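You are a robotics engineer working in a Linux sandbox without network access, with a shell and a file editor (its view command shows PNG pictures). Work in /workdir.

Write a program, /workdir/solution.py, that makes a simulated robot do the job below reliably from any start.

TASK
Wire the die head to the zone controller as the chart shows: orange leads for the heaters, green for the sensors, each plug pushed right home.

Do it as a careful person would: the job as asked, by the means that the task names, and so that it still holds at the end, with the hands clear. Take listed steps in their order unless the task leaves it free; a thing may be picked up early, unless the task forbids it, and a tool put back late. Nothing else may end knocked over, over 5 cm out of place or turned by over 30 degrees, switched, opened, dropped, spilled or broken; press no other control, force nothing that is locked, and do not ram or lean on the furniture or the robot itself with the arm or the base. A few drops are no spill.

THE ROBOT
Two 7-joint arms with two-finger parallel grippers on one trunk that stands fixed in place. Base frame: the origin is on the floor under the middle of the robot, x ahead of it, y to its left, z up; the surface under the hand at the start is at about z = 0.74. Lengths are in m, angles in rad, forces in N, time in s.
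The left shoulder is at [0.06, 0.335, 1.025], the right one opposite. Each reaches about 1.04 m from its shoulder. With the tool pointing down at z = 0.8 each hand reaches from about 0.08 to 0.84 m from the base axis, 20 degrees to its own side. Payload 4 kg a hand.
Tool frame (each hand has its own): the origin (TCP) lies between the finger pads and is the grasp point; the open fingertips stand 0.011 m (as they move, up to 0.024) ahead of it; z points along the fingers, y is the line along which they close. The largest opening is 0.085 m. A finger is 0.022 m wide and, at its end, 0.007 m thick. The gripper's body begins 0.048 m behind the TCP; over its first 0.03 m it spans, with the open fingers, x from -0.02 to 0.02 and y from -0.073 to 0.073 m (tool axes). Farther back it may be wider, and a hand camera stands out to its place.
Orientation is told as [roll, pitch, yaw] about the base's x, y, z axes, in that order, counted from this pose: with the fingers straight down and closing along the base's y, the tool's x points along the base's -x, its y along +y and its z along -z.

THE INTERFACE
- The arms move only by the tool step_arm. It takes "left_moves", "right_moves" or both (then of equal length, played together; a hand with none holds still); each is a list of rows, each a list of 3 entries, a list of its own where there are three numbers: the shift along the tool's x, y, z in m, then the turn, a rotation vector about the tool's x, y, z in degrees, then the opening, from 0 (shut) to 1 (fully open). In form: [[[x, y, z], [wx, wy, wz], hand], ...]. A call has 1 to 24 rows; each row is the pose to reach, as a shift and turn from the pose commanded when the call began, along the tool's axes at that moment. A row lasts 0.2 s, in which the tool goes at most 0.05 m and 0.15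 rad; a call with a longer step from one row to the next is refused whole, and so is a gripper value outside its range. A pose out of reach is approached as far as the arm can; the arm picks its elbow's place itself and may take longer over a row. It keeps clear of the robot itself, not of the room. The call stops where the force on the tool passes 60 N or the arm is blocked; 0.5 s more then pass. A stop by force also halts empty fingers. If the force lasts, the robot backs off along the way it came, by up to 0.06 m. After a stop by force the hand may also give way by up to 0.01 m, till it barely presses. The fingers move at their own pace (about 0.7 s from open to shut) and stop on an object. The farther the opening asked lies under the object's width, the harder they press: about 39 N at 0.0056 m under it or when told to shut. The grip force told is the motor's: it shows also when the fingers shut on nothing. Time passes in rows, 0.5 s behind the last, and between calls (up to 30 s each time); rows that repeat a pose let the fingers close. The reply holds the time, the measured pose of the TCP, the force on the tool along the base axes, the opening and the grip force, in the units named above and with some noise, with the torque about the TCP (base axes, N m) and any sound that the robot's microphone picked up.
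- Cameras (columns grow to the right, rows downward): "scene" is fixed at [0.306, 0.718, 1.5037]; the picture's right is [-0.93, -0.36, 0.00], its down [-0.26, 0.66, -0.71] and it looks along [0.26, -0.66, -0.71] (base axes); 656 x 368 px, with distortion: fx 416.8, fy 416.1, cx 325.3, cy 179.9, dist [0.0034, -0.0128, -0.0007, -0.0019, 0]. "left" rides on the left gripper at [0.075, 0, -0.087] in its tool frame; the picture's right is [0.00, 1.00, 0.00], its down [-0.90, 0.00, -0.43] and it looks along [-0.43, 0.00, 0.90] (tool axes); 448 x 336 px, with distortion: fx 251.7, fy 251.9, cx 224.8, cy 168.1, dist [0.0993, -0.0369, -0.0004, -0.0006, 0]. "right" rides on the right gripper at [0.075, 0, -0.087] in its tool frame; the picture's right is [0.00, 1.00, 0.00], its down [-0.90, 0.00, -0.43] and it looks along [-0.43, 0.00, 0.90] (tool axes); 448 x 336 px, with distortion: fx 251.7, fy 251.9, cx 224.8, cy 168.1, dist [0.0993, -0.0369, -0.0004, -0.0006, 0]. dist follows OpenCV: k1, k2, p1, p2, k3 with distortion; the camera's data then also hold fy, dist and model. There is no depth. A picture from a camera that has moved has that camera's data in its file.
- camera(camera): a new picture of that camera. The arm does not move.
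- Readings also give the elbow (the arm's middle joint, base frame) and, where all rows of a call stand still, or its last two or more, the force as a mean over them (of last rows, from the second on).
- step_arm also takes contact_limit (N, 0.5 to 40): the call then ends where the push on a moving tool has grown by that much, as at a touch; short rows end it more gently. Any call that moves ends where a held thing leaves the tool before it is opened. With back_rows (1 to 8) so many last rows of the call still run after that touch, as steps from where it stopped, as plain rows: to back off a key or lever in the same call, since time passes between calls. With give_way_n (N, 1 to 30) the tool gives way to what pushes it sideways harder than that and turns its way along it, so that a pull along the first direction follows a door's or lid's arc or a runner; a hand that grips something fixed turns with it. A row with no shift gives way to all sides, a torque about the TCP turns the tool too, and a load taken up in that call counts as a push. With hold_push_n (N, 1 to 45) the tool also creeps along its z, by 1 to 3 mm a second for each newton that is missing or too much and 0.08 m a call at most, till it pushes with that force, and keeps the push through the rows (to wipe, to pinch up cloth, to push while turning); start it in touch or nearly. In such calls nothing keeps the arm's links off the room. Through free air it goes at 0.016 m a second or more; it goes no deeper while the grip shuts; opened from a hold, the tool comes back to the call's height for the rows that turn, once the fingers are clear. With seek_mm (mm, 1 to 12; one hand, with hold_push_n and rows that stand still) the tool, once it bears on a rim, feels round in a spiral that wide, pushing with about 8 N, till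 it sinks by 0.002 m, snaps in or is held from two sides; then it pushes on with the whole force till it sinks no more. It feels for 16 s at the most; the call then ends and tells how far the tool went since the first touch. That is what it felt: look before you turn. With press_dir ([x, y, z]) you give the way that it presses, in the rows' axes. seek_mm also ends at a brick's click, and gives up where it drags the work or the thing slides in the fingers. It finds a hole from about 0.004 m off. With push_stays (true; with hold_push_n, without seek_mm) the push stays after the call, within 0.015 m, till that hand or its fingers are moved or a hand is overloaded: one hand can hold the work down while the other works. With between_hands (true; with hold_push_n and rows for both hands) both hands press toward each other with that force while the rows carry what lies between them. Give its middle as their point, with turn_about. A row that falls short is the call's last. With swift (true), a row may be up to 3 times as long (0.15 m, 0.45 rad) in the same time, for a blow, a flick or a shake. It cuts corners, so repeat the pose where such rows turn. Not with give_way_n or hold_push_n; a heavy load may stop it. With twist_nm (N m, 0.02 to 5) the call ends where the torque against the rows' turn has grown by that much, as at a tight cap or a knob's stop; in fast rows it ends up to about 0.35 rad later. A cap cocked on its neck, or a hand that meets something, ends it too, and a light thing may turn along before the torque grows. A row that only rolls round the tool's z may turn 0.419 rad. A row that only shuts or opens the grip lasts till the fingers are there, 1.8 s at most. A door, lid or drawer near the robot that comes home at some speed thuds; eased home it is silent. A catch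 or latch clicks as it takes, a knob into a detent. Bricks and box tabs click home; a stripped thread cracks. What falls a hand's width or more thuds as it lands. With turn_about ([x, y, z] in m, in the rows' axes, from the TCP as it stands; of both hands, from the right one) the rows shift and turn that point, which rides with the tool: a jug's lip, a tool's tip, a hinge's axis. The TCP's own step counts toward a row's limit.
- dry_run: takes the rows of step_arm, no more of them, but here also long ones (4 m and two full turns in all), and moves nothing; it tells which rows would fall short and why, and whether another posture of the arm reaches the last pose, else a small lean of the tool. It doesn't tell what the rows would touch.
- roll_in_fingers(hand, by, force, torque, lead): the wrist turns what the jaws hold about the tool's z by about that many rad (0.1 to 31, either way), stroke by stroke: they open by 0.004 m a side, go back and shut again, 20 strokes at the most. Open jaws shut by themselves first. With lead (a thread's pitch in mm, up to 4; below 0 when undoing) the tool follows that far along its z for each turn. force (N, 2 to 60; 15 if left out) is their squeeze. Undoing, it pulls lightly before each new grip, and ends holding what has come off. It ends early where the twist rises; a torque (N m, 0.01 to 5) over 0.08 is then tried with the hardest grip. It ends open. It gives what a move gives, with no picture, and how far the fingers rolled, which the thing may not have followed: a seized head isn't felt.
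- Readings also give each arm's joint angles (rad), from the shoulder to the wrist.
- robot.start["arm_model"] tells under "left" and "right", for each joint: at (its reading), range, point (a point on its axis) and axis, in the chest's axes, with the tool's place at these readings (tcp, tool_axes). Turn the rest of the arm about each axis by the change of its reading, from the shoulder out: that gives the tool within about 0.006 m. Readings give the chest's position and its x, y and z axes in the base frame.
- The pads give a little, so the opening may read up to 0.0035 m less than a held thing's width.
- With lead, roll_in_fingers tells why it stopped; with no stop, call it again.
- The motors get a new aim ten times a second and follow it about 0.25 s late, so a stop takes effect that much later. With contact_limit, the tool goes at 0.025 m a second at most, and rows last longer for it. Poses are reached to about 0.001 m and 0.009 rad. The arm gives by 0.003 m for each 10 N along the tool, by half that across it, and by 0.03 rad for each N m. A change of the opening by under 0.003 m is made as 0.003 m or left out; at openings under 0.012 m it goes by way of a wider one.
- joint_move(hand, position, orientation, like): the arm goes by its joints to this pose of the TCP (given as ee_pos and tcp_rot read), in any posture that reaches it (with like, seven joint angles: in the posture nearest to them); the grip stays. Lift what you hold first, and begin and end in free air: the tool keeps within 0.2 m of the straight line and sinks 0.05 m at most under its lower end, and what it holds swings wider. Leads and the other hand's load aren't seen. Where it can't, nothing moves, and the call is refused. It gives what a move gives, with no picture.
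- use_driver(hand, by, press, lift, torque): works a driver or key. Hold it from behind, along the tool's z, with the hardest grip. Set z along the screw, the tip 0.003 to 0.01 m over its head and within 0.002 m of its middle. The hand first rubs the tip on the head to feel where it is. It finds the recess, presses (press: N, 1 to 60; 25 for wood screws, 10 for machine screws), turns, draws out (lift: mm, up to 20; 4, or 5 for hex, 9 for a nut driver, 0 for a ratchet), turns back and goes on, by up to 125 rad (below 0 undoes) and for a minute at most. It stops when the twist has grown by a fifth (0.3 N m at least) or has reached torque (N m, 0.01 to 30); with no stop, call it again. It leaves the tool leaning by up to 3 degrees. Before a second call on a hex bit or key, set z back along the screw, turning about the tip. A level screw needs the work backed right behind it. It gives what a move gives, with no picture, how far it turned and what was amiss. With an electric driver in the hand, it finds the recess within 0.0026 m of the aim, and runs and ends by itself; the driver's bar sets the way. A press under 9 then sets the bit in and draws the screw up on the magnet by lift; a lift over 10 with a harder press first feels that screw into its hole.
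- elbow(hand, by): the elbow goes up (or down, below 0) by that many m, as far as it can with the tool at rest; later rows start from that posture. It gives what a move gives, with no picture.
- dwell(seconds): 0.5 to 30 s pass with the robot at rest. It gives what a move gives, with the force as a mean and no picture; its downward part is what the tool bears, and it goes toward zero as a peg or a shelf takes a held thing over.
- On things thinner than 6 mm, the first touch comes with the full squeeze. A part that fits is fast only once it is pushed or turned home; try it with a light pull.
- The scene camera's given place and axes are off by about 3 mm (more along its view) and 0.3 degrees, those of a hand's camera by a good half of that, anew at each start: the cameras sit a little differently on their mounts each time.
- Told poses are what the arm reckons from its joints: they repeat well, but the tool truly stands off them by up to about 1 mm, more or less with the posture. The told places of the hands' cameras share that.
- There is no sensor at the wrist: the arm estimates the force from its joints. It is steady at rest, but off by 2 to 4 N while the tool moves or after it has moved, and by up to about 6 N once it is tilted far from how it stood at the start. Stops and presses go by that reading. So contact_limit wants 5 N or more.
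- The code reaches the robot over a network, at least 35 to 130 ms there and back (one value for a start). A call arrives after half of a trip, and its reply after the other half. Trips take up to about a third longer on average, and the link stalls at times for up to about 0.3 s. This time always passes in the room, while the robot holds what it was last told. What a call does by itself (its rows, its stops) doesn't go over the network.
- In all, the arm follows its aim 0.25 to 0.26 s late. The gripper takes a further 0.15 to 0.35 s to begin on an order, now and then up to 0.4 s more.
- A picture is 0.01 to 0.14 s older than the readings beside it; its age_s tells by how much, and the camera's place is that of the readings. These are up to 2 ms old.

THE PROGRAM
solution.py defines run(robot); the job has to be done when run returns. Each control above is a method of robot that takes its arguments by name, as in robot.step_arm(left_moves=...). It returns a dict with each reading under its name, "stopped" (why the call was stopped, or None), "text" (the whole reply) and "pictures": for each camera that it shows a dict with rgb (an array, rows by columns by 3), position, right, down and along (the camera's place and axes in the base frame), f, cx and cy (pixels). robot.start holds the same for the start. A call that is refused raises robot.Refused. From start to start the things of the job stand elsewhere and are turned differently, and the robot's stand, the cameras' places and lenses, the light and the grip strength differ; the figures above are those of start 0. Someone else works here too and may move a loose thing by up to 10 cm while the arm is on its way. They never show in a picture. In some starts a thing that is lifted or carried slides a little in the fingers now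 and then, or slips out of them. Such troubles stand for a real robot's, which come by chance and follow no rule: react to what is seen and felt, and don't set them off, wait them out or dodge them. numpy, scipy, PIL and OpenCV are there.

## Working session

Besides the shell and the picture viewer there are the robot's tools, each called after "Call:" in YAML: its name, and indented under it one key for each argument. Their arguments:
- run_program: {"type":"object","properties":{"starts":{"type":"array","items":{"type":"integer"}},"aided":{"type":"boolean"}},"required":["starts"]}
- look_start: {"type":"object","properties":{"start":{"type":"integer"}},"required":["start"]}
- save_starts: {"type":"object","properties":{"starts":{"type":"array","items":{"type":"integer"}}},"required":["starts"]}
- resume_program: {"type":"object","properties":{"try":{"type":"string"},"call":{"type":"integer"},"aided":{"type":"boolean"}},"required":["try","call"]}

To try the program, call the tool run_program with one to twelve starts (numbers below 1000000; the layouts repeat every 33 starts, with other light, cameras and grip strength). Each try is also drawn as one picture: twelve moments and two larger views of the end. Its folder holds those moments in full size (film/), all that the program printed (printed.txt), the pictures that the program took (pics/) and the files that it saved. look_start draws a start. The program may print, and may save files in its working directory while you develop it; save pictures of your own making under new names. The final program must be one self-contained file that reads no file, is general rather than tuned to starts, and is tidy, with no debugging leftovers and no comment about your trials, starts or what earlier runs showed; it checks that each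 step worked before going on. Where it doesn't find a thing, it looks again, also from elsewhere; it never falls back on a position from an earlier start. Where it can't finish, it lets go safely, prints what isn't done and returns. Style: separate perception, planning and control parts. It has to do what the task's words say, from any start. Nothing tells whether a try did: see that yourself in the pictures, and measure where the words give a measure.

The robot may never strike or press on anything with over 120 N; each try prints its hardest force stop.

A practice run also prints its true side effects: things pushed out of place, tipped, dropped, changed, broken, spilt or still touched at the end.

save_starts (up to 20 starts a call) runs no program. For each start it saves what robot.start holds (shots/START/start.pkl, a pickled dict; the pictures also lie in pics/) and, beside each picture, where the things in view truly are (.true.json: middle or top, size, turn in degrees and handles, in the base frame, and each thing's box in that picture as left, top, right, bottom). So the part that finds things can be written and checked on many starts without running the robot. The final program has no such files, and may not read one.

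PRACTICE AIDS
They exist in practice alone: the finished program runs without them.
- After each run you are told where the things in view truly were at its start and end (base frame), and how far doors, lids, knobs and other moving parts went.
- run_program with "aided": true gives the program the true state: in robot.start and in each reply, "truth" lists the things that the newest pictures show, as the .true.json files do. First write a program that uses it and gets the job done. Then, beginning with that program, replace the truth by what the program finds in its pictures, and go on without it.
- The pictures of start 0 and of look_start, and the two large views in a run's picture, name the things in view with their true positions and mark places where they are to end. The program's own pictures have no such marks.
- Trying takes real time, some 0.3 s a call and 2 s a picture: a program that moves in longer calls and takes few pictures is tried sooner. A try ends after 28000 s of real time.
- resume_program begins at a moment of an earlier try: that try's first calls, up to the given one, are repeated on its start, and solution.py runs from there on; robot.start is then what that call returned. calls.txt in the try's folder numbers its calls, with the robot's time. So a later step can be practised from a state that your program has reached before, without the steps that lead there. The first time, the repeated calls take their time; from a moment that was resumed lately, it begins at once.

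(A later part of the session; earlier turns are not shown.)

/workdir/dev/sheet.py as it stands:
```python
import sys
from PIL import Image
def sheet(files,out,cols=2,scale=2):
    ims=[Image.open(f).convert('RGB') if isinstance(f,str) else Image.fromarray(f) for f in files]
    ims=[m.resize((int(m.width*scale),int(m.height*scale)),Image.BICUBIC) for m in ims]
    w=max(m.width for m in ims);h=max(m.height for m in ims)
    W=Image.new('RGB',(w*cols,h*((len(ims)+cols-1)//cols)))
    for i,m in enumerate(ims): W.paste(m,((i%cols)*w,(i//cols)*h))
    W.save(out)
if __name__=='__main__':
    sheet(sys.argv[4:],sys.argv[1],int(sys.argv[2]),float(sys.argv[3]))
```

Call:
run_program:
  starts: [0,1,4,6,10,13,14,18]
  aided: true

```text
start 0: the program ran to its end; ended at 12 s after 21 calls; force stops 0; side effects: none; picture: runs/005_start0/film.png
truly, at the start (base frame, m): orange heater lead middle [0.517, 0.403, 0.743]; orange heater plug middle [0.67, 0.4, 0.749], turned -108.0 degrees; orange heater plug middle [0.644, 0.317, 0.749], turned -108.0 degrees; green sensor lead middle [0.471, 0.169, 0.743]; green sensor plug middle [0.619, 0.209, 0.747], turned -91.0 degrees; green sensor plug middle [0.618, 0.123, 0.747], turned -91.0 degrees; orange heater lead middle [0.45, -0.009, 0.743]; orange heater plug middle [0.588, 0.063, 0.749], turned -79.0 degrees; orange heater plug middle [0.6, -0.023, 0.749], turned -86.0 degrees; green sensor lead middle [0.413, -0.084, 0.743]; green sensor plug middle [0.564, -0.085, 0.747], turned -101.0 degrees; green sensor plug middle [0.545, -0.167, 0.747], turned -107.0 degrees; orange heater lead middle [0.448, -0.298, 0.743]; orange heater plug middle [0.579, -0.218, 0.749], turned -75.0 degrees; orange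 heater plug middle [0.601, -0.301, 0.749], turned -75.0 degrees; green sensor lead middle [0.464, -0.455, 0.743]
truly, at the end (base frame, m): orange heater lead middle [0.517, 0.403, 0.743]; orange heater plug middle [0.67, 0.4, 0.749], turned -108.0 degrees; orange heater plug middle [0.644, 0.317, 0.749], turned -108.0 degrees; green sensor lead middle [0.471, 0.169, 0.743]; green sensor plug middle [0.619, 0.209, 0.747], turned -91.0 degrees; green sensor plug middle [0.618, 0.123, 0.747], turned -91.0 degrees; orange heater lead middle [0.45, -0.009, 0.743]; orange heater plug middle [0.588, 0.063, 0.749], turned -79.0 degrees; orange heater plug middle [0.6, -0.023, 0.749], turned -86.0 degrees; green sensor lead middle [0.413, -0.084, 0.743]; green sensor plug middle [0.564, -0.085, 0.747], turned -101.0 degrees; green sensor plug middle [0.545, -0.167, 0.747], turned -107.0 degrees; orange heater lead middle [0.448, -0.298, 0.743]; orange heater plug middle [0.579, -0.218, 0.749], turned -75.0 degrees; orange heater plug middle [0.601, -0.301, 0.749], turned -75.0 degrees; green sensor lead middle [0.464, -0.455, 0.743]
1.3 None [-0.161, 0.295, -0.483, 1.436, 0.134, 1.445, 2.819] [-0.222, 0.347, -0.695, 1.41, 0.218, 1.464, 2.676]
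3.1 None [0.01, 0.298, -0.548, 2.005, 0.688, 0.595, 2.11] [0.047, 0.344, -0.613, 1.962, 0.761, 0.661, 1.99]
4.8 None [-0.326, 0.62, -0.705, 1.937, 0.752, 0.457, 2.723] [-0.361, 0.637, -0.759, 1.944, 0.829, 0.468, 2.655]
7.2 None [0.155, 0.714, -0.456, 1.545, 0.464, 0.93, 1.927] [0.115, 0.735, -0.525, 1.532, 0.515, 0.962, 1.89]
9.1 None [0.374, 0.606, -0.087, 2.0, 1.023, 0.265, 1.751] [0.344, 0.609, -0.134, 2.005, 1.115, 0.288, 1.656]
11.8 None [-0.012, -0.017, -0.44, 1.773, 0.386, 0.766, 2.515] [-0.061, 0.351, -0.735, 1.365, 0.342, 1.372, 2.477]
left hand would fall short: row 1, 2 (row 1: the arm would meet the other arm; short by 0.014 m and 0.017 rad; no clear posture reaches the last pose from here; it does with the tool turned by [-0.349, -0.367, -0.087] rad about the base axes) {'stopped': None, 'left hand would fall short': 'row 1, 2 (row 1: the arm would meet the other arm; short by 0.014 m and 0.017 rad; no clear posture reaches the last pose from here; it does with the tool turned by [-0.349, -0.367, -0.087] rad about the base axes)', 'pictures': {}}
left hand would fall short: row 2 (row 2: joint 7 at its end (1 is at the shoulder); short by 0.085 m and 0.279 rad; another posture of the arm reaches the last pose) {'stopped': None, 'left hand would fall short': 'row 2 (row 2: joint 7 at its end (1 is at the shoulder); short by 0.085 m and 0.279 rad; another posture of the arm reaches the last pose)', 'pictures': {}}
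every row is in reach {'stopped': None, 'every row is in reach': '', 'pictures': {}}

start 1: the program ran to its end; ended at 14 s after 21 calls; force stops 0; side effects: none; picture: runs/005_start1/film.png
truly, at the start (base frame, m): orange heater lead middle [0.569, 0.528, 0.743]; orange heater plug middle [0.717, 0.489, 0.749], turned -121.0 degrees; orange heater plug middle [0.672, 0.415, 0.749], turned -121.0 degrees; green sensor lead middle [0.437, 0.238, 0.743]; green sensor plug middle [0.579, 0.299, 0.747], turned -83.0 degrees; green sensor plug middle [0.589, 0.214, 0.747], turned -83.0 degrees; orange heater lead middle [0.488, -0.004, 0.743]; orange heater plug middle [0.578, 0.115, 0.749], turned -57.0 degrees; orange heater plug middle [0.626, 0.042, 0.749], turned -57.0 degrees; green sensor lead middle [0.329, 0.057, 0.74]; green sensor plug middle [0.472, 0.113, 0.747], turned -85.0 degrees; green sensor plug middle [0.48, 0.028, 0.747], turned -85.0 degrees; orange heater lead middle [0.437, -0.122, 0.743]; orange heater plug middle [0.59, -0.136, 0.749], turned -112.0 degrees; orange heater plug middle [0.558, -0.216, 0.749], turned -112.0 degrees; green sensor lead middle [0.603, -0.428, 0.743]
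truly, at the end (base frame, m): orange heater lead middle [0.569, 0.528, 0.743]; orange heater plug middle [0.717, 0.489, 0.749], turned -121.0 degrees; orange heater plug middle [0.672, 0.415, 0.749], turned -121.0 degrees; green sensor lead middle [0.437, 0.238, 0.743]; green sensor plug middle [0.579, 0.299, 0.747], turned -83.0 degrees; green sensor plug middle [0.589, 0.214, 0.747], turned -83.0 degrees; orange heater lead middle [0.488, -0.004, 0.743]; orange heater plug middle [0.578, 0.115, 0.749], turned -57.0 degrees; orange heater plug middle [0.626, 0.042, 0.749], turned -57.0 degrees; green sensor lead middle [0.329, 0.057, 0.74]; green sensor plug middle [0.472, 0.113, 0.747], turned -85.0 degrees; green sensor plug middle [0.48, 0.028, 0.747], turned -85.0 degrees; orange heater lead middle [0.437, -0.122, 0.743]; orange heater plug middle [0.59, -0.136, 0.749], turned -112.0 degrees; orange heater plug middle [0.558, -0.216, 0.749], turned -112.0 degrees; green sensor lead middle [0.603, -0.428, 0.743]
1.9 None [-0.086, 0.281, -0.374, 1.442, 0.101, 1.44, 2.854] [-0.038, 0.302, -0.419, 1.417, 0.122, 1.449, 2.765]
3.8 None [0.07, 0.283, -0.464, 2.012, 0.632, 0.565, 2.164] [0.194, 0.311, -0.415, 1.97, 0.649, 0.606, 2.084]
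5.6 None [-0.286, 0.595, -0.642, 1.943, 0.679, 0.435, 2.786] [-0.284, 0.595, -0.634, 1.941, 0.656, 0.429, 2.806]
7.8 None [0.194, 0.705, -0.386, 1.534, 0.403, 0.927, 1.974] [0.206, 0.702, -0.368, 1.534, 0.389, 0.923, 1.99]
10.5 None [0.433, 0.602, -0.012, 2.002, 0.934, 0.234, 1.817] [0.443, 0.602, 0.003, 2.009, 0.962, 0.225, 1.784]
13.9 None [0.063, -0.014, -0.368, 1.775, 0.389, 0.763, 2.51] [0.005, 0.332, -0.616, 1.363, 0.29, 1.365, 2.524]
left hand would fall short: row 1, 2 (row 1: the arm would meet the other arm; short by 0.01 m and 0.0 rad; no clear posture reaches the last pose from here; it does with the tool turned by [-0.367, -0.367, -0.087] rad about the base axes) {'stopped': None, 'left hand would fall short': 'row 1, 2 (row 1: the arm would meet the other arm; short by 0.01 m and 0.0 rad; no clear posture reaches the last pose from here; it does with the tool turned by [-0.367, -0.367, -0.087] rad about the base axes)', 'pictures': {}}
left hand would fall short: row 2 (row 2: joint 7 at its end (1 is at the shoulder); short by 0.086 m and 0.279 rad; another posture of the arm reaches the last pose) {'stopped': None, 'left hand would fall short': 'row 2 (row 2: joint 7 at its end (1 is at the shoulder); short by 0.086 m and 0.279 rad; another posture of the arm reaches the last pose)', 'pictures': {}}
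every row is in reach {'stopped': None, 'every row is in reach': '', 'pictures': {}}

start 4: the program ran to its end; ended at 12 s after 21 calls; force stops 0; side effects: none; picture: runs/005_start4/film.png
truly, at the start (base frame, m): orange heater lead middle [0.563, 0.612, 0.743]; orange heater plug middle [0.71, 0.567, 0.749], turned -123.0 degrees; orange heater plug middle [0.662, 0.495, 0.749], turned -124.0 degrees; green sensor lead middle [0.377, 0.295, 0.743]; green sensor plug middle [0.52, 0.351, 0.747], turned -85.0 degrees; green sensor plug middle [0.528, 0.266, 0.747], turned -85.0 degrees; orange heater lead middle [0.375, 0.18, 0.743]; orange heater plug middle [0.523, 0.22, 0.749], turned -91.0 degrees; orange heater plug middle [0.521, 0.133, 0.749], turned -91.0 degrees; green sensor lead middle [0.383, 0.03, 0.743]; green sensor plug middle [0.529, 0.076, 0.747], turned -89.0 degrees; green sensor plug middle [0.531, -0.01, 0.747], turned -89.0 degrees; orange heater lead middle [0.297, -0.024, 0.742]; orange heater plug middle [0.445, 0.012, 0.749], turned -92.0 degrees; orange heater plug middle [0.442, -0.071, 0.749], turned -92.0 degrees; green sensor lead middle [0.541, -0.231, 0.743]
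truly, at the end (base frame, m): orange heater lead middle [0.563, 0.612, 0.743]; orange heater plug middle [0.71, 0.567, 0.749], turned -123.0 degrees; orange heater plug middle [0.662, 0.495, 0.749], turned -124.0 degrees; green sensor lead middle [0.377, 0.295, 0.743]; green sensor plug middle [0.52, 0.351, 0.747], turned -85.0 degrees; green sensor plug middle [0.528, 0.266, 0.747], turned -85.0 degrees; orange heater lead middle [0.375, 0.18, 0.743]; orange heater plug middle [0.523, 0.22, 0.749], turned -91.0 degrees; orange heater plug middle [0.521, 0.133, 0.749], turned -91.0 degrees; green sensor lead middle [0.383, 0.03, 0.743]; green sensor plug middle [0.529, 0.076, 0.747], turned -89.0 degrees; green sensor plug middle [0.531, -0.01, 0.747], turned -89.0 degrees; orange heater lead middle [0.297, -0.024, 0.742]; orange heater plug middle [0.445, 0.012, 0.749], turned -92.0 degrees; orange heater plug middle [0.442, -0.071, 0.749], turned -92.0 degrees; green sensor lead middle [0.541, -0.231, 0.743]
1.8 None [0.939, 0.363, 1.086, 1.478, -0.316, 1.491, -2.998] [0.262, 0.272, 0.007, 1.428, -0.007, 1.442, 2.887]
3.4 None [1.433, 0.572, 1.445, 2.046, -0.843, 0.707, -2.705] [0.623, 0.274, 0.119, 1.984, 0.37, 0.531, 2.335]
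5.0 None [0.663, 0.571, 0.709, 1.988, -1.005, 0.569, -1.969] [-0.23, 0.572, -0.55, 1.948, 0.55, 0.393, 2.909]
7.8 None [1.107, 1.353, 1.784, 1.569, -1.349, 1.693, -3.067] [0.243, 0.693, -0.307, 1.536, 0.34, 0.916, 2.023]
9.7 None [1.255, 1.459, 1.775, 2.039, -1.693, 1.4, -2.328] [0.447, 0.6, 0.014, 2.0, 0.855, 0.22, 1.894]
12.2 None [1.358, 0.997, 2.353, 1.799, -1.26, 1.566, -2.37] [0.061, 0.307, -0.529, 1.382, 0.251, 1.342, 2.548]
left hand would fall short: row 1, 2 (row 1: joint 7 at its end (1 is at the shoulder); short by 0.011 m and 0.0 rad; no clear posture reaches the last pose from here; it does with the tool turned by [-0.349, -0.367, -0.105] rad about the base axes) {'stopped': None, 'left hand would fall short': 'row 1, 2 (row 1: joint 7 at its end (1 is at the shoulder); short by 0.011 m and 0.0 rad; no clear posture reaches the last pose from here; it does with the tool turned by [-0.349, -0.367, -0.105] rad about the base axes)', 'pictures': {}}
every row is in reach {'stopped': None, 'every row is in reach': '', 'pictures': {}}
left hand would fall short: row 1, 2 (row 1: joint 7 at its end (1 is at the shoulder); short by 0.01 m and 0.052 rad; another posture of the arm reaches the last pose) {'stopped': None, 'left hand would fall short': 'row 1, 2 (row 1: joint 7 at its end (1 is at the shoulder); short by 0.01 m and 0.052 rad; another posture of the arm reaches the last pose)', 'pictures': {}}

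start 6: the program ran to its end; ended at 12 s after 21 calls; force stops 0; side effects: none; picture: runs/005_start6/film.png
truly, at the start (base frame, m): orange heater lead middle [0.463, 0.37, 0.743]; orange heater plug middle [0.616, 0.381, 0.749], turned -103.0 degrees; orange heater plug middle [0.597, 0.296, 0.749], turned -103.0 degrees; green sensor lead middle [0.313, 0.19, 0.743]; green sensor plug middle [0.467, 0.19, 0.747], turned -106.0 degrees; green sensor plug middle [0.443, 0.108, 0.747], turned -106.0 degrees; orange heater lead middle [0.365, 0.046, 0.743]; orange heater plug middle [0.515, 0.059, 0.749], turned -100.0 degrees; orange heater plug middle [0.503, -0.026, 0.749], turned -95.0 degrees; green sensor lead middle [0.288, -0.054, 0.743]; green sensor plug middle [0.43, 0.008, 0.747], turned -85.0 degrees; green sensor plug middle [0.44, -0.078, 0.747], turned -82.0 degrees; orange heater lead middle [0.317, -0.313, 0.743]; orange heater plug middle [0.424, -0.204, 0.749], turned -61.0 degrees; orange heater plug middle [0.467, -0.279, 0.749], turned -61.0 degrees; green sensor lead middle [0.475, -0.444, 0.743]
truly, at the end (base frame, m): orange heater lead middle [0.463, 0.37, 0.743]; orange heater plug middle [0.616, 0.381, 0.749], turned -103.0 degrees; orange heater plug middle [0.597, 0.296, 0.749], turned -103.0 degrees; green sensor lead middle [0.313, 0.19, 0.743]; green sensor plug middle [0.467, 0.19, 0.747], turned -106.0 degrees; green sensor plug middle [0.443, 0.108, 0.747], turned -106.0 degrees; orange heater lead middle [0.365, 0.046, 0.743]; orange heater plug middle [0.515, 0.059, 0.749], turned -100.0 degrees; orange heater plug middle [0.503, -0.026, 0.749], turned -95.0 degrees; green sensor lead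 middle [0.288, -0.054, 0.743]; green sensor plug middle [0.43, 0.008, 0.747], turned -85.0 degrees; green sensor plug middle [0.44, -0.078, 0.747], turned -82.0 degrees; orange heater lead middle [0.317, -0.313, 0.743]; orange heater plug middle [0.424, -0.204, 0.749], turned -61.0 degrees; orange heater plug middle [0.467, -0.279, 0.749], turned -61.0 degrees; green sensor lead middle [0.475, -0.444, 0.743]
1.1 None [-0.229, 0.309, -0.578, 1.433, 0.164, 1.45, 2.793] [-0.286, 0.368, -0.805, 1.412, 0.265, 1.47, 2.628]
2.8 None [0.005, 0.3, -0.555, 2.002, 0.688, 0.602, 2.114] [0.007, 0.356, -0.674, 1.957, 0.789, 0.684, 1.958]
4.2 None [-0.326, 0.597, -0.7, 1.95, 0.764, 0.459, 2.704] [-0.386, 0.634, -0.801, 1.946, 0.874, 0.499, 2.616]
6.5 None [0.131, 0.723, -0.476, 1.531, 0.457, 0.934, 1.951] [0.07, 0.75, -0.583, 1.527, 0.545, 0.963, 1.887]
8.9 None [0.382, 0.62, -0.094, 2.002, 1.077, 0.274, 1.677] [0.314, 0.63, -0.195, 1.99, 1.14, 0.333, 1.63]
12.2 None [-0.038, -0.005, -0.476, 1.763, 0.401, 0.777, 2.501] [-0.096, 0.353, -0.777, 1.377, 0.354, 1.367, 2.466]
left hand would fall short: row 1, 2 (row 1: the arm would meet the other arm; short by 0.012 m and 0.017 rad; no clear posture reaches the last pose from here; it does with the tool turned by [-0.367, -0.367, -0.087] rad about the base axes) {'stopped': None, 'left hand would fall short': 'row 1, 2 (row 1: the arm would meet the other arm; short by 0.012 m and 0.017 rad; no clear posture reaches the last pose from here; it does with the tool turned by [-0.367, -0.367, -0.087] rad about the base axes)', 'pictures': {}}
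left hand would fall short: row 2 (row 2: joint 7 at its end (1 is at the shoulder); short by 0.087 m and 0.279 rad; another posture of the arm reaches the last pose) {'stopped': None, 'left hand would fall short': 'row 2 (row 2: joint 7 at its end (1 is at the shoulder); short by 0.087 m and 0.279 rad; another posture of the arm reaches the last pose)', 'pictures': {}}
every row is in reach {'stopped': None, 'every row is in reach': '', 'pictures': {}}

start 10: the program ran to its end; ended at 12 s after 21 calls; force stops 0; side effects: none; picture: runs/005_start10/film.png
truly, at the start (base frame, m): orange heater lead middle [0.492, 0.246, 0.744]; orange heater plug middle [0.604, 0.36, 0.749], turned -59.0 degrees; orange heater plug middle [0.635, 0.279, 0.749], turned -65.0 degrees; green sensor lead middle [0.52, 0.139, 0.744]; green sensor plug middle [0.66, 0.199, 0.747], turned -83.0 degrees; green sensor plug middle [0.672, 0.114, 0.747], turned -84.0 degrees; orange heater lead middle [0.458, 0.004, 0.743]; orange heater plug middle [0.605, 0.051, 0.749], turned -90.0 degrees; orange heater plug middle [0.606, -0.035, 0.749], turned -90.0 degrees; green sensor lead middle [0.497, -0.045, 0.743]; green sensor plug middle [0.644, -0.086, 0.747], turned -120.0 degrees; green sensor plug middle [0.6, -0.16, 0.747], turned -120.0 degrees; orange heater lead middle [0.517, -0.342, 0.743]; orange heater plug middle [0.65, -0.265, 0.749], turned -76.0 degrees; green sensor lead middle [0.376, -0.441, 0.74]; green sensor plug middle [0.502, -0.353, 0.747], turned -70.0 degrees
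truly, at the end (base frame, m): orange heater lead middle [0.492, 0.246, 0.744]; orange heater plug middle [0.604, 0.36, 0.749], turned -59.0 degrees; orange heater plug middle [0.635, 0.279, 0.749], turned -65.0 degrees; green sensor lead middle [0.52, 0.139, 0.744]; green sensor plug middle [0.66, 0.199, 0.747], turned -83.0 degrees; green sensor plug middle [0.672, 0.114, 0.747], turned -84.0 degrees; orange heater lead middle [0.458, 0.004, 0.743]; orange heater plug middle [0.605, 0.051, 0.749], turned -90.0 degrees; orange heater plug middle [0.606, -0.035, 0.749], turned -90.0 degrees; green sensor lead middle [0.497, -0.045, 0.743]; green sensor plug middle [0.644, -0.086, 0.747], turned -120.0 degrees; green sensor plug middle [0.6, -0.16, 0.747], turned -120.0 degrees; orange heater lead middle [0.517, -0.342, 0.743]; orange heater plug middle [0.65, -0.265, 0.749], turned -76.0 degrees; orange heater plug middle [0.67, -0.349, 0.749], turned -76.0 degrees; green sensor lead middle [0.376, -0.441, 0.74]
1.7 None [-0.065, 0.276, -0.344, 1.443, 0.091, 1.438, 2.862] [0.009, 0.295, -0.344, 1.417, 0.098, 1.449, 2.791]
3.4 None [0.175, 0.271, -0.34, 2.012, 0.583, 0.553, 2.201] [0.236, 0.302, -0.365, 1.967, 0.618, 0.602, 2.112]
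4.9 None [-0.284, 0.599, -0.635, 1.937, 0.649, 0.433, 2.82] [-0.288, 0.595, -0.635, 1.944, 0.667, 0.419, 2.805]
7.2 None [0.208, 0.7, -0.363, 1.536, 0.38, 0.922, 1.983] [0.206, 0.703, -0.37, 1.532, 0.389, 0.927, 1.979]
8.8 None [0.44, 0.604, 0.003, 2.007, 0.958, 0.218, 1.798] [0.424, 0.602, -0.016, 2.011, 0.963, 0.225, 1.794]
11.3 None [0.075, -0.012, -0.36, 1.768, 0.394, 0.777, 2.508] [0.03, 0.318, -0.585, 1.374, 0.279, 1.353, 2.529]
left hand would fall short: row 1, 2 (row 1: the arm would meet the other arm; short by 0.014 m and 0.017 rad; no clear posture reaches the last pose from here; it does with the tool turned by [-0.367, -0.367, -0.087] rad about the base axes) {'stopped': None, 'left hand would fall short': 'row 1, 2 (row 1: the arm would meet the other arm; short by 0.014 m and 0.017 rad; no clear posture reaches the last pose from here; it does with the tool turned by [-0.367, -0.367, -0.087] rad about the base axes)', 'pictures': {}}
left hand would fall short: row 2 (row 2: joint 7 at its end (1 is at the shoulder); short by 0.086 m and 0.279 rad; another posture of the arm reaches the last pose) {'stopped': None, 'left hand would fall short': 'row 2 (row 2: joint 7 at its end (1 is at the shoulder); short by 0.086 m and 0.279 rad; another posture of the arm reaches the last pose)', 'pictures': {}}
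every row is in reach {'stopped': None, 'every row is in reach': '', 'pictures': {}}

start 13: the program ran to its end; ended at 15 s after 21 calls; force stops 0; side effects: none; picture: runs/005_start13/film.png
truly, at the start (base frame, m): orange heater lead middle [0.576, 0.391, 0.743]; orange heater plug middle [0.702, 0.479, 0.749], turned -72.0 degrees; orange heater plug middle [0.729, 0.396, 0.749], turned -72.0 degrees; green sensor lead middle [0.426, 0.213, 0.743]; green sensor plug middle [0.552, 0.301, 0.747], turned -71.0 degrees; green sensor plug middle [0.58, 0.219, 0.747], turned -71.0 degrees; orange heater lead middle [0.452, 0.08, 0.743]; orange heater plug middle [0.579, 0.162, 0.749], turned -75.0 degrees; orange heater plug middle [0.606, 0.085, 0.749], turned -73.0 degrees; green sensor lead middle [0.459, 0.052, 0.745]; green sensor plug middle [0.608, 0.027, 0.747], turned -122.0 degrees; green sensor plug middle [0.574, -0.053, 0.747], turned -111.0 degrees; orange heater lead middle [0.452, -0.182, 0.743]; orange heater plug middle [0.598, -0.132, 0.749], turned -88.0 degrees; orange heater plug middle [0.601, -0.219, 0.749], turned -88.0 degrees; green sensor lead middle [0.558, -0.363, 0.743]
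truly, at the end (base frame, m): orange heater lead middle [0.576, 0.391, 0.743]; orange heater plug middle [0.702, 0.479, 0.749], turned -72.0 degrees; orange heater plug middle [0.729, 0.396, 0.749], turned -72.0 degrees; green sensor lead middle [0.426, 0.213, 0.743]; green sensor plug middle [0.552, 0.301, 0.747], turned -71.0 degrees; green sensor plug middle [0.58, 0.219, 0.747], turned -71.0 degrees; orange heater lead middle [0.452, 0.08, 0.743]; orange heater plug middle [0.579, 0.162, 0.749], turned -75.0 degrees; orange heater plug middle [0.606, 0.085, 0.749], turned -73.0 degrees; green sensor lead middle [0.459, 0.052, 0.745]; green sensor plug middle [0.608, 0.027, 0.747], turned -122.0 degrees; green sensor plug middle [0.574, -0.053, 0.747], turned -111.0 degrees; orange heater lead middle [0.452, -0.182, 0.743]; orange heater plug middle [0.598, -0.132, 0.749], turned -88.0 degrees; orange heater plug middle [0.601, -0.219, 0.749], turned -88.0 degrees; green sensor lead middle [0.558, -0.363, 0.743]
1.9 None [2.468, -0.787, 1.393, 1.478, 0.791, 1.763, 2.183] [-0.045, 0.302, -0.428, 1.419, 0.124, 1.445, 2.759]
4.5 None [2.59, -0.763, 1.59, 2.049, 1.295, 1.159, 1.613] [0.178, 0.307, -0.431, 1.97, 0.651, 0.609, 2.089]
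6.8 None [2.461, -1.082, 1.66, 1.984, 1.421, 1.075, 2.25] [-0.278, 0.593, -0.632, 1.944, 0.674, 0.429, 2.786]
9.9 None [2.901, -1.044, 1.861, 1.576, 1.121, 1.325, 1.492] [0.192, 0.703, -0.382, 1.539, 0.396, 0.918, 1.984]
11.7 None [2.8, -1.007, 1.93, 2.04, 1.67, 1.051, 1.401] [0.408, 0.602, -0.038, 2.002, 0.96, 0.244, 1.798]
14.4 None [2.276, -0.536, 1.211, 1.792, 1.145, 1.283, 1.915] [0.007, 0.326, -0.625, 1.374, 0.298, 1.356, 2.51]
left hand would fall short: row 1, 2 (row 1: the arm would meet the other arm; short by 0.014 m and 0.017 rad; no clear posture reaches the last pose from here; it does with the tool turned by [-0.367, -0.367, -0.105] rad about the base axes) {'stopped': None, 'left hand would fall short': 'row 1, 2 (row 1: the arm would meet the other arm; short by 0.014 m and 0.017 rad; no clear posture reaches the last pose from here; it does with the tool turned by [-0.367, -0.367, -0.105] rad about the base axes)', 'pictures': {}}
left hand would fall short: row 2 (row 2: joint 7 at its end (1 is at the shoulder); short by 0.087 m and 0.279 rad; another posture of the arm reaches the last pose) {'stopped': None, 'left hand would fall short': 'row 2 (row 2: joint 7 at its end (1 is at the shoulder); short by 0.087 m and 0.279 rad; another posture of the arm reaches the last pose)', 'pictures': {}}
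every row is in reach {'stopped': None, 'every row is in reach': '', 'pictures': {}}

start 14: the program ran to its end; ended at 11 s after 21 calls; force stops 0; side effects: none; picture: runs/005_start14/film.png
truly, at the start (base frame, m): orange heater lead middle [0.554, 0.349, 0.743]; orange heater plug middle [0.683, 0.432, 0.749], turned -74.0 degrees; orange heater plug middle [0.707, 0.348, 0.749], turned -74.0 degrees; green sensor lead middle [0.493, 0.198, 0.743]; green sensor plug middle [0.638, 0.26, 0.747], turned -80.0 degrees; green sensor plug middle [0.642, 0.174, 0.747], turned -83.0 degrees; orange heater lead middle [0.459, 0.081, 0.743]; orange heater plug middle [0.591, 0.124, 0.749], turned -93.0 degrees; orange heater plug middle [0.62, 0.043, 0.749], turned -95.0 degrees; green sensor lead middle [0.442, -0.087, 0.743]; green sensor plug middle [0.576, -0.012, 0.747], turned -76.0 degrees; green sensor plug middle [0.595, -0.096, 0.747], turned -76.0 degrees; orange heater lead middle [0.526, -0.249, 0.744]; orange heater plug middle [0.658, -0.172, 0.749], turned -81.0 degrees; orange heater plug middle [0.672, -0.258, 0.749], turned -81.0 degrees; green sensor lead middle [0.425, -0.202, 0.743]
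truly, at the end (base frame, m): orange heater lead middle [0.554, 0.349, 0.743]; orange heater plug middle [0.683, 0.432, 0.749], turned -74.0 degrees; orange heater plug middle [0.707, 0.348, 0.749], turned -74.0 degrees; green sensor lead middle [0.493, 0.198, 0.743]; green sensor plug middle [0.638, 0.26, 0.747], turned -80.0 degrees; green sensor plug middle [0.642, 0.174, 0.747], turned -83.0 degrees; orange heater lead middle [0.459, 0.081, 0.743]; orange heater plug middle [0.591, 0.124, 0.749], turned -93.0 degrees; orange heater plug middle [0.62, 0.043, 0.749], turned -95.0 degrees; green sensor lead middle [0.442, -0.087, 0.743]; green sensor plug middle [0.576, -0.012, 0.747], turned -76.0 degrees; green sensor plug middle [0.595, -0.096, 0.747], turned -76.0 degrees; orange heater lead middle [0.526, -0.249, 0.744]; orange heater plug middle [0.658, -0.172, 0.749], turned -81.0 degrees; orange heater plug middle [0.672, -0.258, 0.749], turned -81.0 degrees; green sensor lead middle [0.425, -0.202, 0.743]
0.9 None [2.442, -0.62, 1.614, 1.482, 0.623, 1.618, 2.358] [-0.222, 0.346, -0.691, 1.412, 0.215, 1.461, 2.679]
2.5 None [2.639, -0.506, 1.885, 2.047, 1.082, 0.846, 1.785] [0.054, 0.34, -0.606, 1.963, 0.763, 0.661, 1.979]
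3.9 None [2.499, -0.867, 1.915, 1.984, 1.248, 0.78, 2.358] [-0.368, 0.641, -0.766, 1.941, 0.82, 0.475, 2.677]
6.2 None [2.983, -0.883, 2.142, 1.576, 0.899, 1.131, 1.632] [0.122, 0.737, -0.518, 1.525, 0.51, 0.967, 1.89]
7.8 None [2.934, -0.812, 2.231, 2.025, 1.555, 0.766, 1.421] [0.353, 0.607, -0.122, 2.011, 1.133, 0.274, 1.637]
10.3 None [2.014, -0.297, 1.264, 1.81, 0.869, 0.986, 2.119] [-0.059, 0.356, -0.731, 1.358, 0.344, 1.379, 2.473]
left hand would fall short: row 1, 2 (row 1: the arm would meet the other arm; short by 0.012 m and 0.0 rad; no clear posture reaches the last pose from here; it does with the tool turned by [-0.349, -0.367, -0.087] rad about the base axes) {'stopped': None, 'left hand would fall short': 'row 1, 2 (row 1: the arm would meet the other arm; short by 0.012 m and 0.0 rad; no clear posture reaches the last pose from here; it does with the tool turned by [-0.349, -0.367, -0.087] rad about the base axes)', 'pictures': {}}
left hand would fall short: row 2 (row 2: joint 7 at its end (1 is at the shoulder); short by 0.086 m and 0.279 rad; another posture of the arm reaches the last pose) {'stopped': None, 'left hand would fall short': 'row 2 (row 2: joint 7 at its end (1 is at the shoulder); short by 0.086 m and 0.279 rad; another posture of the arm reaches the last pose)', 'pictures': {}}
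every row is in reach {'stopped': None, 'every row is in reach': '', 'pictures': {}}

start 18: the program ran to its end; ended at 11 s after 21 calls; force stops 0; side effects: none; picture: runs/005_start18/film.png
truly, at the start (base frame, m): orange heater lead middle [0.558, 0.479, 0.743]; orange heater plug middle [0.708, 0.511, 0.749], turned -94.0 degrees; orange heater plug middle [0.701, 0.425, 0.749], turned -94.0 degrees; green sensor lead middle [0.478, 0.325, 0.743]; green sensor plug middle [0.63, 0.301, 0.747], turned -115.0 degrees; green sensor plug middle [0.594, 0.223, 0.747], turned -115.0 degrees; orange heater lead middle [0.512, 0.152, 0.743]; orange heater plug middle [0.664, 0.176, 0.749], turned -97.0 degrees; orange heater plug middle [0.652, 0.091, 0.749], turned -97.0 degrees; green sensor lead middle [0.458, 0.01, 0.743]; green sensor plug middle [0.61, 0.036, 0.747], turned -97.0 degrees; green sensor plug middle [0.6, -0.049, 0.747], turned -97.0 degrees; orange heater lead middle [0.451, -0.157, 0.744]; orange heater plug middle [0.607, -0.131, 0.749], turned -92.0 degrees; orange heater plug middle [0.587, -0.222, 0.749], turned -99.0 degrees; green sensor lead middle [0.529, -0.2, 0.743]
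truly, at the end (base frame, m): orange heater lead middle [0.558, 0.479, 0.743]; orange heater plug middle [0.708, 0.511, 0.749], turned -94.0 degrees; orange heater plug middle [0.701, 0.425, 0.749], turned -94.0 degrees; green sensor lead middle [0.478, 0.325, 0.743]; green sensor plug middle [0.63, 0.301, 0.747], turned -115.0 degrees; green sensor plug middle [0.594, 0.223, 0.747], turned -115.0 degrees; orange heater lead middle [0.512, 0.152, 0.743]; orange heater plug middle [0.664, 0.176, 0.749], turned -97.0 degrees; orange heater plug middle [0.652, 0.091, 0.749], turned -97.0 degrees; green sensor lead middle [0.458, 0.01, 0.743]; green sensor plug middle [0.61, 0.036, 0.747], turned -97.0 degrees; green sensor plug middle [0.6, -0.049, 0.747], turned -97.0 degrees; orange heater lead middle [0.451, -0.157, 0.744]; orange heater plug middle [0.607, -0.131, 0.749], turned -92.0 degrees; orange heater plug middle [0.587, -0.222, 0.749], turned -99.0 degrees; green sensor lead middle [0.529, -0.2, 0.743]
1.2 None [-0.564, 0.517, -1.255, 1.422, 0.489, 1.55, 2.48] [-0.105, 0.311, -0.508, 1.417, 0.148, 1.45, 2.742]
2.8 None [-0.297, 0.415, -0.988, 1.998, 0.949, 0.74, 1.876] [0.143, 0.325, -0.483, 1.957, 0.677, 0.635, 2.058]
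4.4 None [-0.496, 0.759, -1.018, 1.932, 1.084, 0.642, 2.456] [-0.307, 0.606, -0.674, 1.943, 0.719, 0.438, 2.752]
6.7 None [-0.023, 0.815, -0.794, 1.531, 0.731, 1.049, 1.731] [0.171, 0.71, -0.422, 1.539, 0.433, 0.93, 1.955]
8.4 None [0.065, 0.679, -0.541, 2.0, 1.41, 0.517, 1.438] [0.405, 0.604, -0.045, 2.012, 1.045, 0.236, 1.714]
10.9 None [-0.524, 0.016, -0.963, 1.744, 0.408, 0.785, 2.508] [-0.017, 0.342, -0.668, 1.358, 0.319, 1.374, 2.489]
left hand would fall short: row 1, 2 (row 1: the arm would meet the other arm; short by 0.014 m and 0.017 rad; no clear posture reaches the last pose from here; it does with the tool turned by [-0.349, -0.367, -0.105] rad about the base axes) {'stopped': None, 'left hand would fall short': 'row 1, 2 (row 1: the arm would meet the other arm; short by 0.014 m and 0.017 rad; no clear posture reaches the last pose from here; it does with the tool turned by [-0.349, -0.367, -0.105] rad about the base axes)', 'pictures': {}}
left hand would fall short: row 2 (row 2: joint 7 at its end (1 is at the shoulder); short by 0.086 m and 0.279 rad; another posture of the arm reaches the last pose) {'stopped': None, 'left hand would fall short': 'row 2 (row 2: joint 7 at its end (1 is at the shoulder); short by 0.086 m and 0.279 rad; another posture of the arm reaches the last pose)', 'pictures': {}}
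every row is in reach {'stopped': None, 'every row is in reach': '', 'pictures': {}}
```

```bash
cd /workdir; cat > dev/kin0.py <<'EOF'
import numpy as np, pickle
from scipy.spatial.transform import Rotation as Rot
from scipy.optimize import least_squares
np.set_printoptions(precision=2,suppress=True,linewidth=200)
R0=np.diag([-1.,1,-1])
def ori(yaw=0,lean=0): return Rot.from_euler('xyz',[0,-lean,yaw],degrees=True).as_matrix()@R0
S=pickle.load(open('/workdir/shots/0/start.pkl','rb'))
def fk(h,q):
    m=S['arm_model'][h]; R=np.eye(3); t=np.zeros(3); pts=[]
    for a,p,ax,qq in zip(m['at'],m['point'],m['axis'],q):
        p=np.array(p); pts.append(R@p+t+[0,0,1.0248])
        Ri=Rot.from_rotvec(np.array(ax)/np.linalg.norm(ax)*(qq-a)).as_matrix()
        t=R@(p-Ri@p)+t; R=R@Ri
    return R@m['tcp']+t+[0,0,1.0248],R@np.array(m['tool_axes']).T,np.array(pts)
def ik(h,p,R,q0,j3=None):
    def f(q):
        a,b,_=fk(h,q); r=np.r_[(a-p)*3,Rot.from_matrix(b@R.T).as_rotvec(),0.002*(q-q0)]
        return np.r_[r,(q[2]-j3)] if j3 is not None else r
    r=least_squares(f,np.array(q0,float)); return r.x,np.linalg.norm(r.fun[:6])
if __name__=='__main__':
    q0=np.array([0,0.7,-0.5,1.5,0.5,0.9,2.4])
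    for p,yaw in [((0.70,0.567,0.77),-33),((0.70,0.567,0.77),30),((0.60,0.35,0.77),-33),((0.6,0.35,0.77),90),((0.6,0.35,0.77),-90),((0.45,0.3,0.77),0),((0.45,0.0,0.77),-30),((0.45,0.0,0.77),60),((0.64,0.225,0.81),0),((0.64,-0.1,0.81),0),((0.58,0.39,0.81),-8)]:
        print(p,yaw)
        for j3 in (0,-0.5,-1.0,-1.5):
            q,e=ik('left',np.array(p),ori(yaw,15),q0,j3); print('    ',q,round(e,3),fk('left',q)[2][3])
EOF
python3 dev/kin0.py
```

```text
(0.7, 0.567, 0.77) -33
     [-0.46  1.06 -0.    1.04 -0.28  0.92  4.34] 0.0 [0.39 0.5  1.23]
     [-0.66  1.12 -0.5   1.03  0.28  0.92  4.02] 0.0 [0.36 0.57 1.21]
     [-0.81  1.27 -1.    1.02  0.84  1.06  3.74] 0.0 [0.33 0.63 1.15]
     [-0.87  1.48 -1.5   1.02  1.35  1.32  3.59] 0.0 [0.32 0.66 1.07]
(0.7, 0.567, 0.77) 30
     [-0.33  0.99 -0.    1.22  0.08  0.68  2.9 ] 0.0 [0.39 0.45 1.26]
     [-0.57  1.05 -0.5   1.21  0.7   0.78  2.51] 0.0 [0.36 0.53 1.24]
     [-0.74  1.22 -1.    1.2   1.22  1.03  2.28] 0.0 [0.34 0.6  1.17]
     [-0.82  1.47 -1.5   1.19  1.66  1.38  2.22] 0.0 [0.34 0.64 1.07]
(0.6, 0.35, 0.77) -33
     [-0.14  0.78 -0.    1.75 -0.4   0.45  4.2 ] 0.0 [0.35 0.38 1.33]
     [-0.45  0.85 -0.5   1.73  0.46  0.46  3.46] 0.0 [0.34 0.47 1.3 ]
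     [-0.7   1.06 -1.    1.72  1.12  0.74  2.97] 0.0 [0.33 0.57 1.23]
     [-0.81  1.43 -1.5   1.72  1.53  1.23  2.8 ] 0.0 [0.34 0.64 1.09]
(0.6, 0.35, 0.77) 90
     [0.11 0.88 0.   1.49 0.35 0.84 1.22] 0.0 [0.38 0.3  1.29]
     [-0.17  0.95 -0.5   1.48  0.81  1.    0.89] 0.0 [0.39 0.39 1.27]
     [-0.38  1.14 -1.    1.47  1.21  1.31  0.68] 0.0 [0.41 0.48 1.2 ]
     [-0.48  1.45 -1.5   1.46  1.59  1.73  0.6 ] 0.0 [0.43 0.53 1.08]
(0.6, 0.35, 0.77) -90
     [-0.19  0.89 -0.    1.47 -0.34  0.87  5.13] 0.0 [0.38 0.4  1.29]
     [-0.46  0.96 -0.5   1.45  0.19  0.84  4.73] 0.0 [0.36 0.49 1.27]
     [-0.67  1.15 -1.    1.44  0.75  1.    4.33] 0.0 [0.35 0.57 1.2 ]
     [-0.76  1.46 -1.5   1.44  1.24  1.36  4.07] 0.0 [0.35 0.63 1.08]
(0.45, 0.3, 0.77) 0
     [ 0.09  0.59 -0.    2.3   2.    0.03  1.05] 0.001 [0.29 0.31 1.37]
     [-0.27  0.66 -0.5   2.29  1.64  0.32  1.45] 0.0 [0.31 0.41 1.36]
     [-0.58  0.89 -1.    2.28  1.65  0.74  1.5 ] 0.0 [0.33 0.52 1.29]
     [-0.72  1.35 -1.5   2.28  1.71  1.37  1.56] 0.0 [0.36 0.61 1.12]
(0.45, 0.0, 0.77) -30
     [ 0.73  0.72 -0.    1.91  0.2   0.27  2.74] 0.0 [0.27 0.15 1.34]
     [ 0.4   0.79 -0.5   1.89  1.04  0.47  2.01] 0.0 [0.34 0.22 1.32]
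     [ 0.13  1.01 -1.    1.88  1.42  0.85  1.78] 0.0 [0.41 0.29 1.25]
     [ 0.01  1.41 -1.5   1.88  1.7   1.4   1.76] 0.0 [0.47 0.34 1.1 ]
(0.45, 0.0, 0.77) 60
     [ 0.85  0.86 -0.    1.54  0.33  0.86  1.01] 0.0 [0.27 0.09 1.3 ]
     [ 0.56  0.93 -0.5   1.53  0.77  1.02  0.69] 0.0 [0.35 0.16 1.28]
     [ 0.34  1.13 -1.    1.52  1.16  1.32  0.46] 0.0 [0.42 0.21 1.21]
     [ 0.25  1.45 -1.5   1.51  1.53  1.75  0.35] 0.0 [0.47 0.24 1.08]
(0.64, 0.225, 0.81) 0
     [ 0.2   0.76 -0.    1.6   0.1   0.53  2.85] 0.0 [0.34 0.28 1.33]
     [-0.09  0.82 -0.5   1.59  0.73  0.65  2.37] 0.0 [0.36 0.36 1.31]
     [-0.33  1.02 -1.    1.58  1.2   0.95  2.08] 0.0 [0.39 0.45 1.25]
     [-0.43  1.35 -1.5   1.57  1.59  1.39  1.98] 0.0 [0.43 0.51 1.12]
(0.64, -0.1, 0.81) 0
     [ 0.71  1.07 -0.    0.89  0.2   0.99  2.34] 0.0 [0.34 0.09 1.23]
     [ 0.53  1.12 -0.5   0.88  0.71  1.09  2.11] 0.0 [0.39 0.14 1.21]
     [ 0.41  1.25 -1.    0.87  1.19  1.27  1.96] 0.0 [0.43 0.18 1.16]
     [ 0.36  1.43 -1.5   0.87  1.66  1.52  1.92] 0.0 [0.45 0.2  1.09]
(0.58, 0.39, 0.81) -8
     [-0.16  0.65 -0.    1.84 -0.2   0.41  3.61] 0.0 [0.31 0.38 1.36]
     [-0.49  0.72 -0.5   1.82  0.58  0.47  2.93] 0.0 [0.3  0.47 1.34]
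     [-0.76  0.93 -1.    1.81  1.14  0.75  2.5 ] 0.0 [0.3  0.57 1.28]
     [-0.88  1.3  -1.5   1.81  1.51  1.26  2.33] 0.0 [0.31 0.65 1.14]
```

```bash
cd /workdir; python3 - <<'EOF'
import sys; sys.path.insert(0,'dev')
import pickle
from sheet import sheet
ims=[]
for s in (4,10,6):
    L=pickle.load(open(f'runs/005_start{s}/log.pkl','rb'))
    I=[r['pictures'][c]['rgb'] for c,r in L]
    ims+= [I[i] for i in (1,0,3,2,5,4,7,10)]
sheet(ims,'v/a.png',4,1)
EOF
```

```text
(no output)
```

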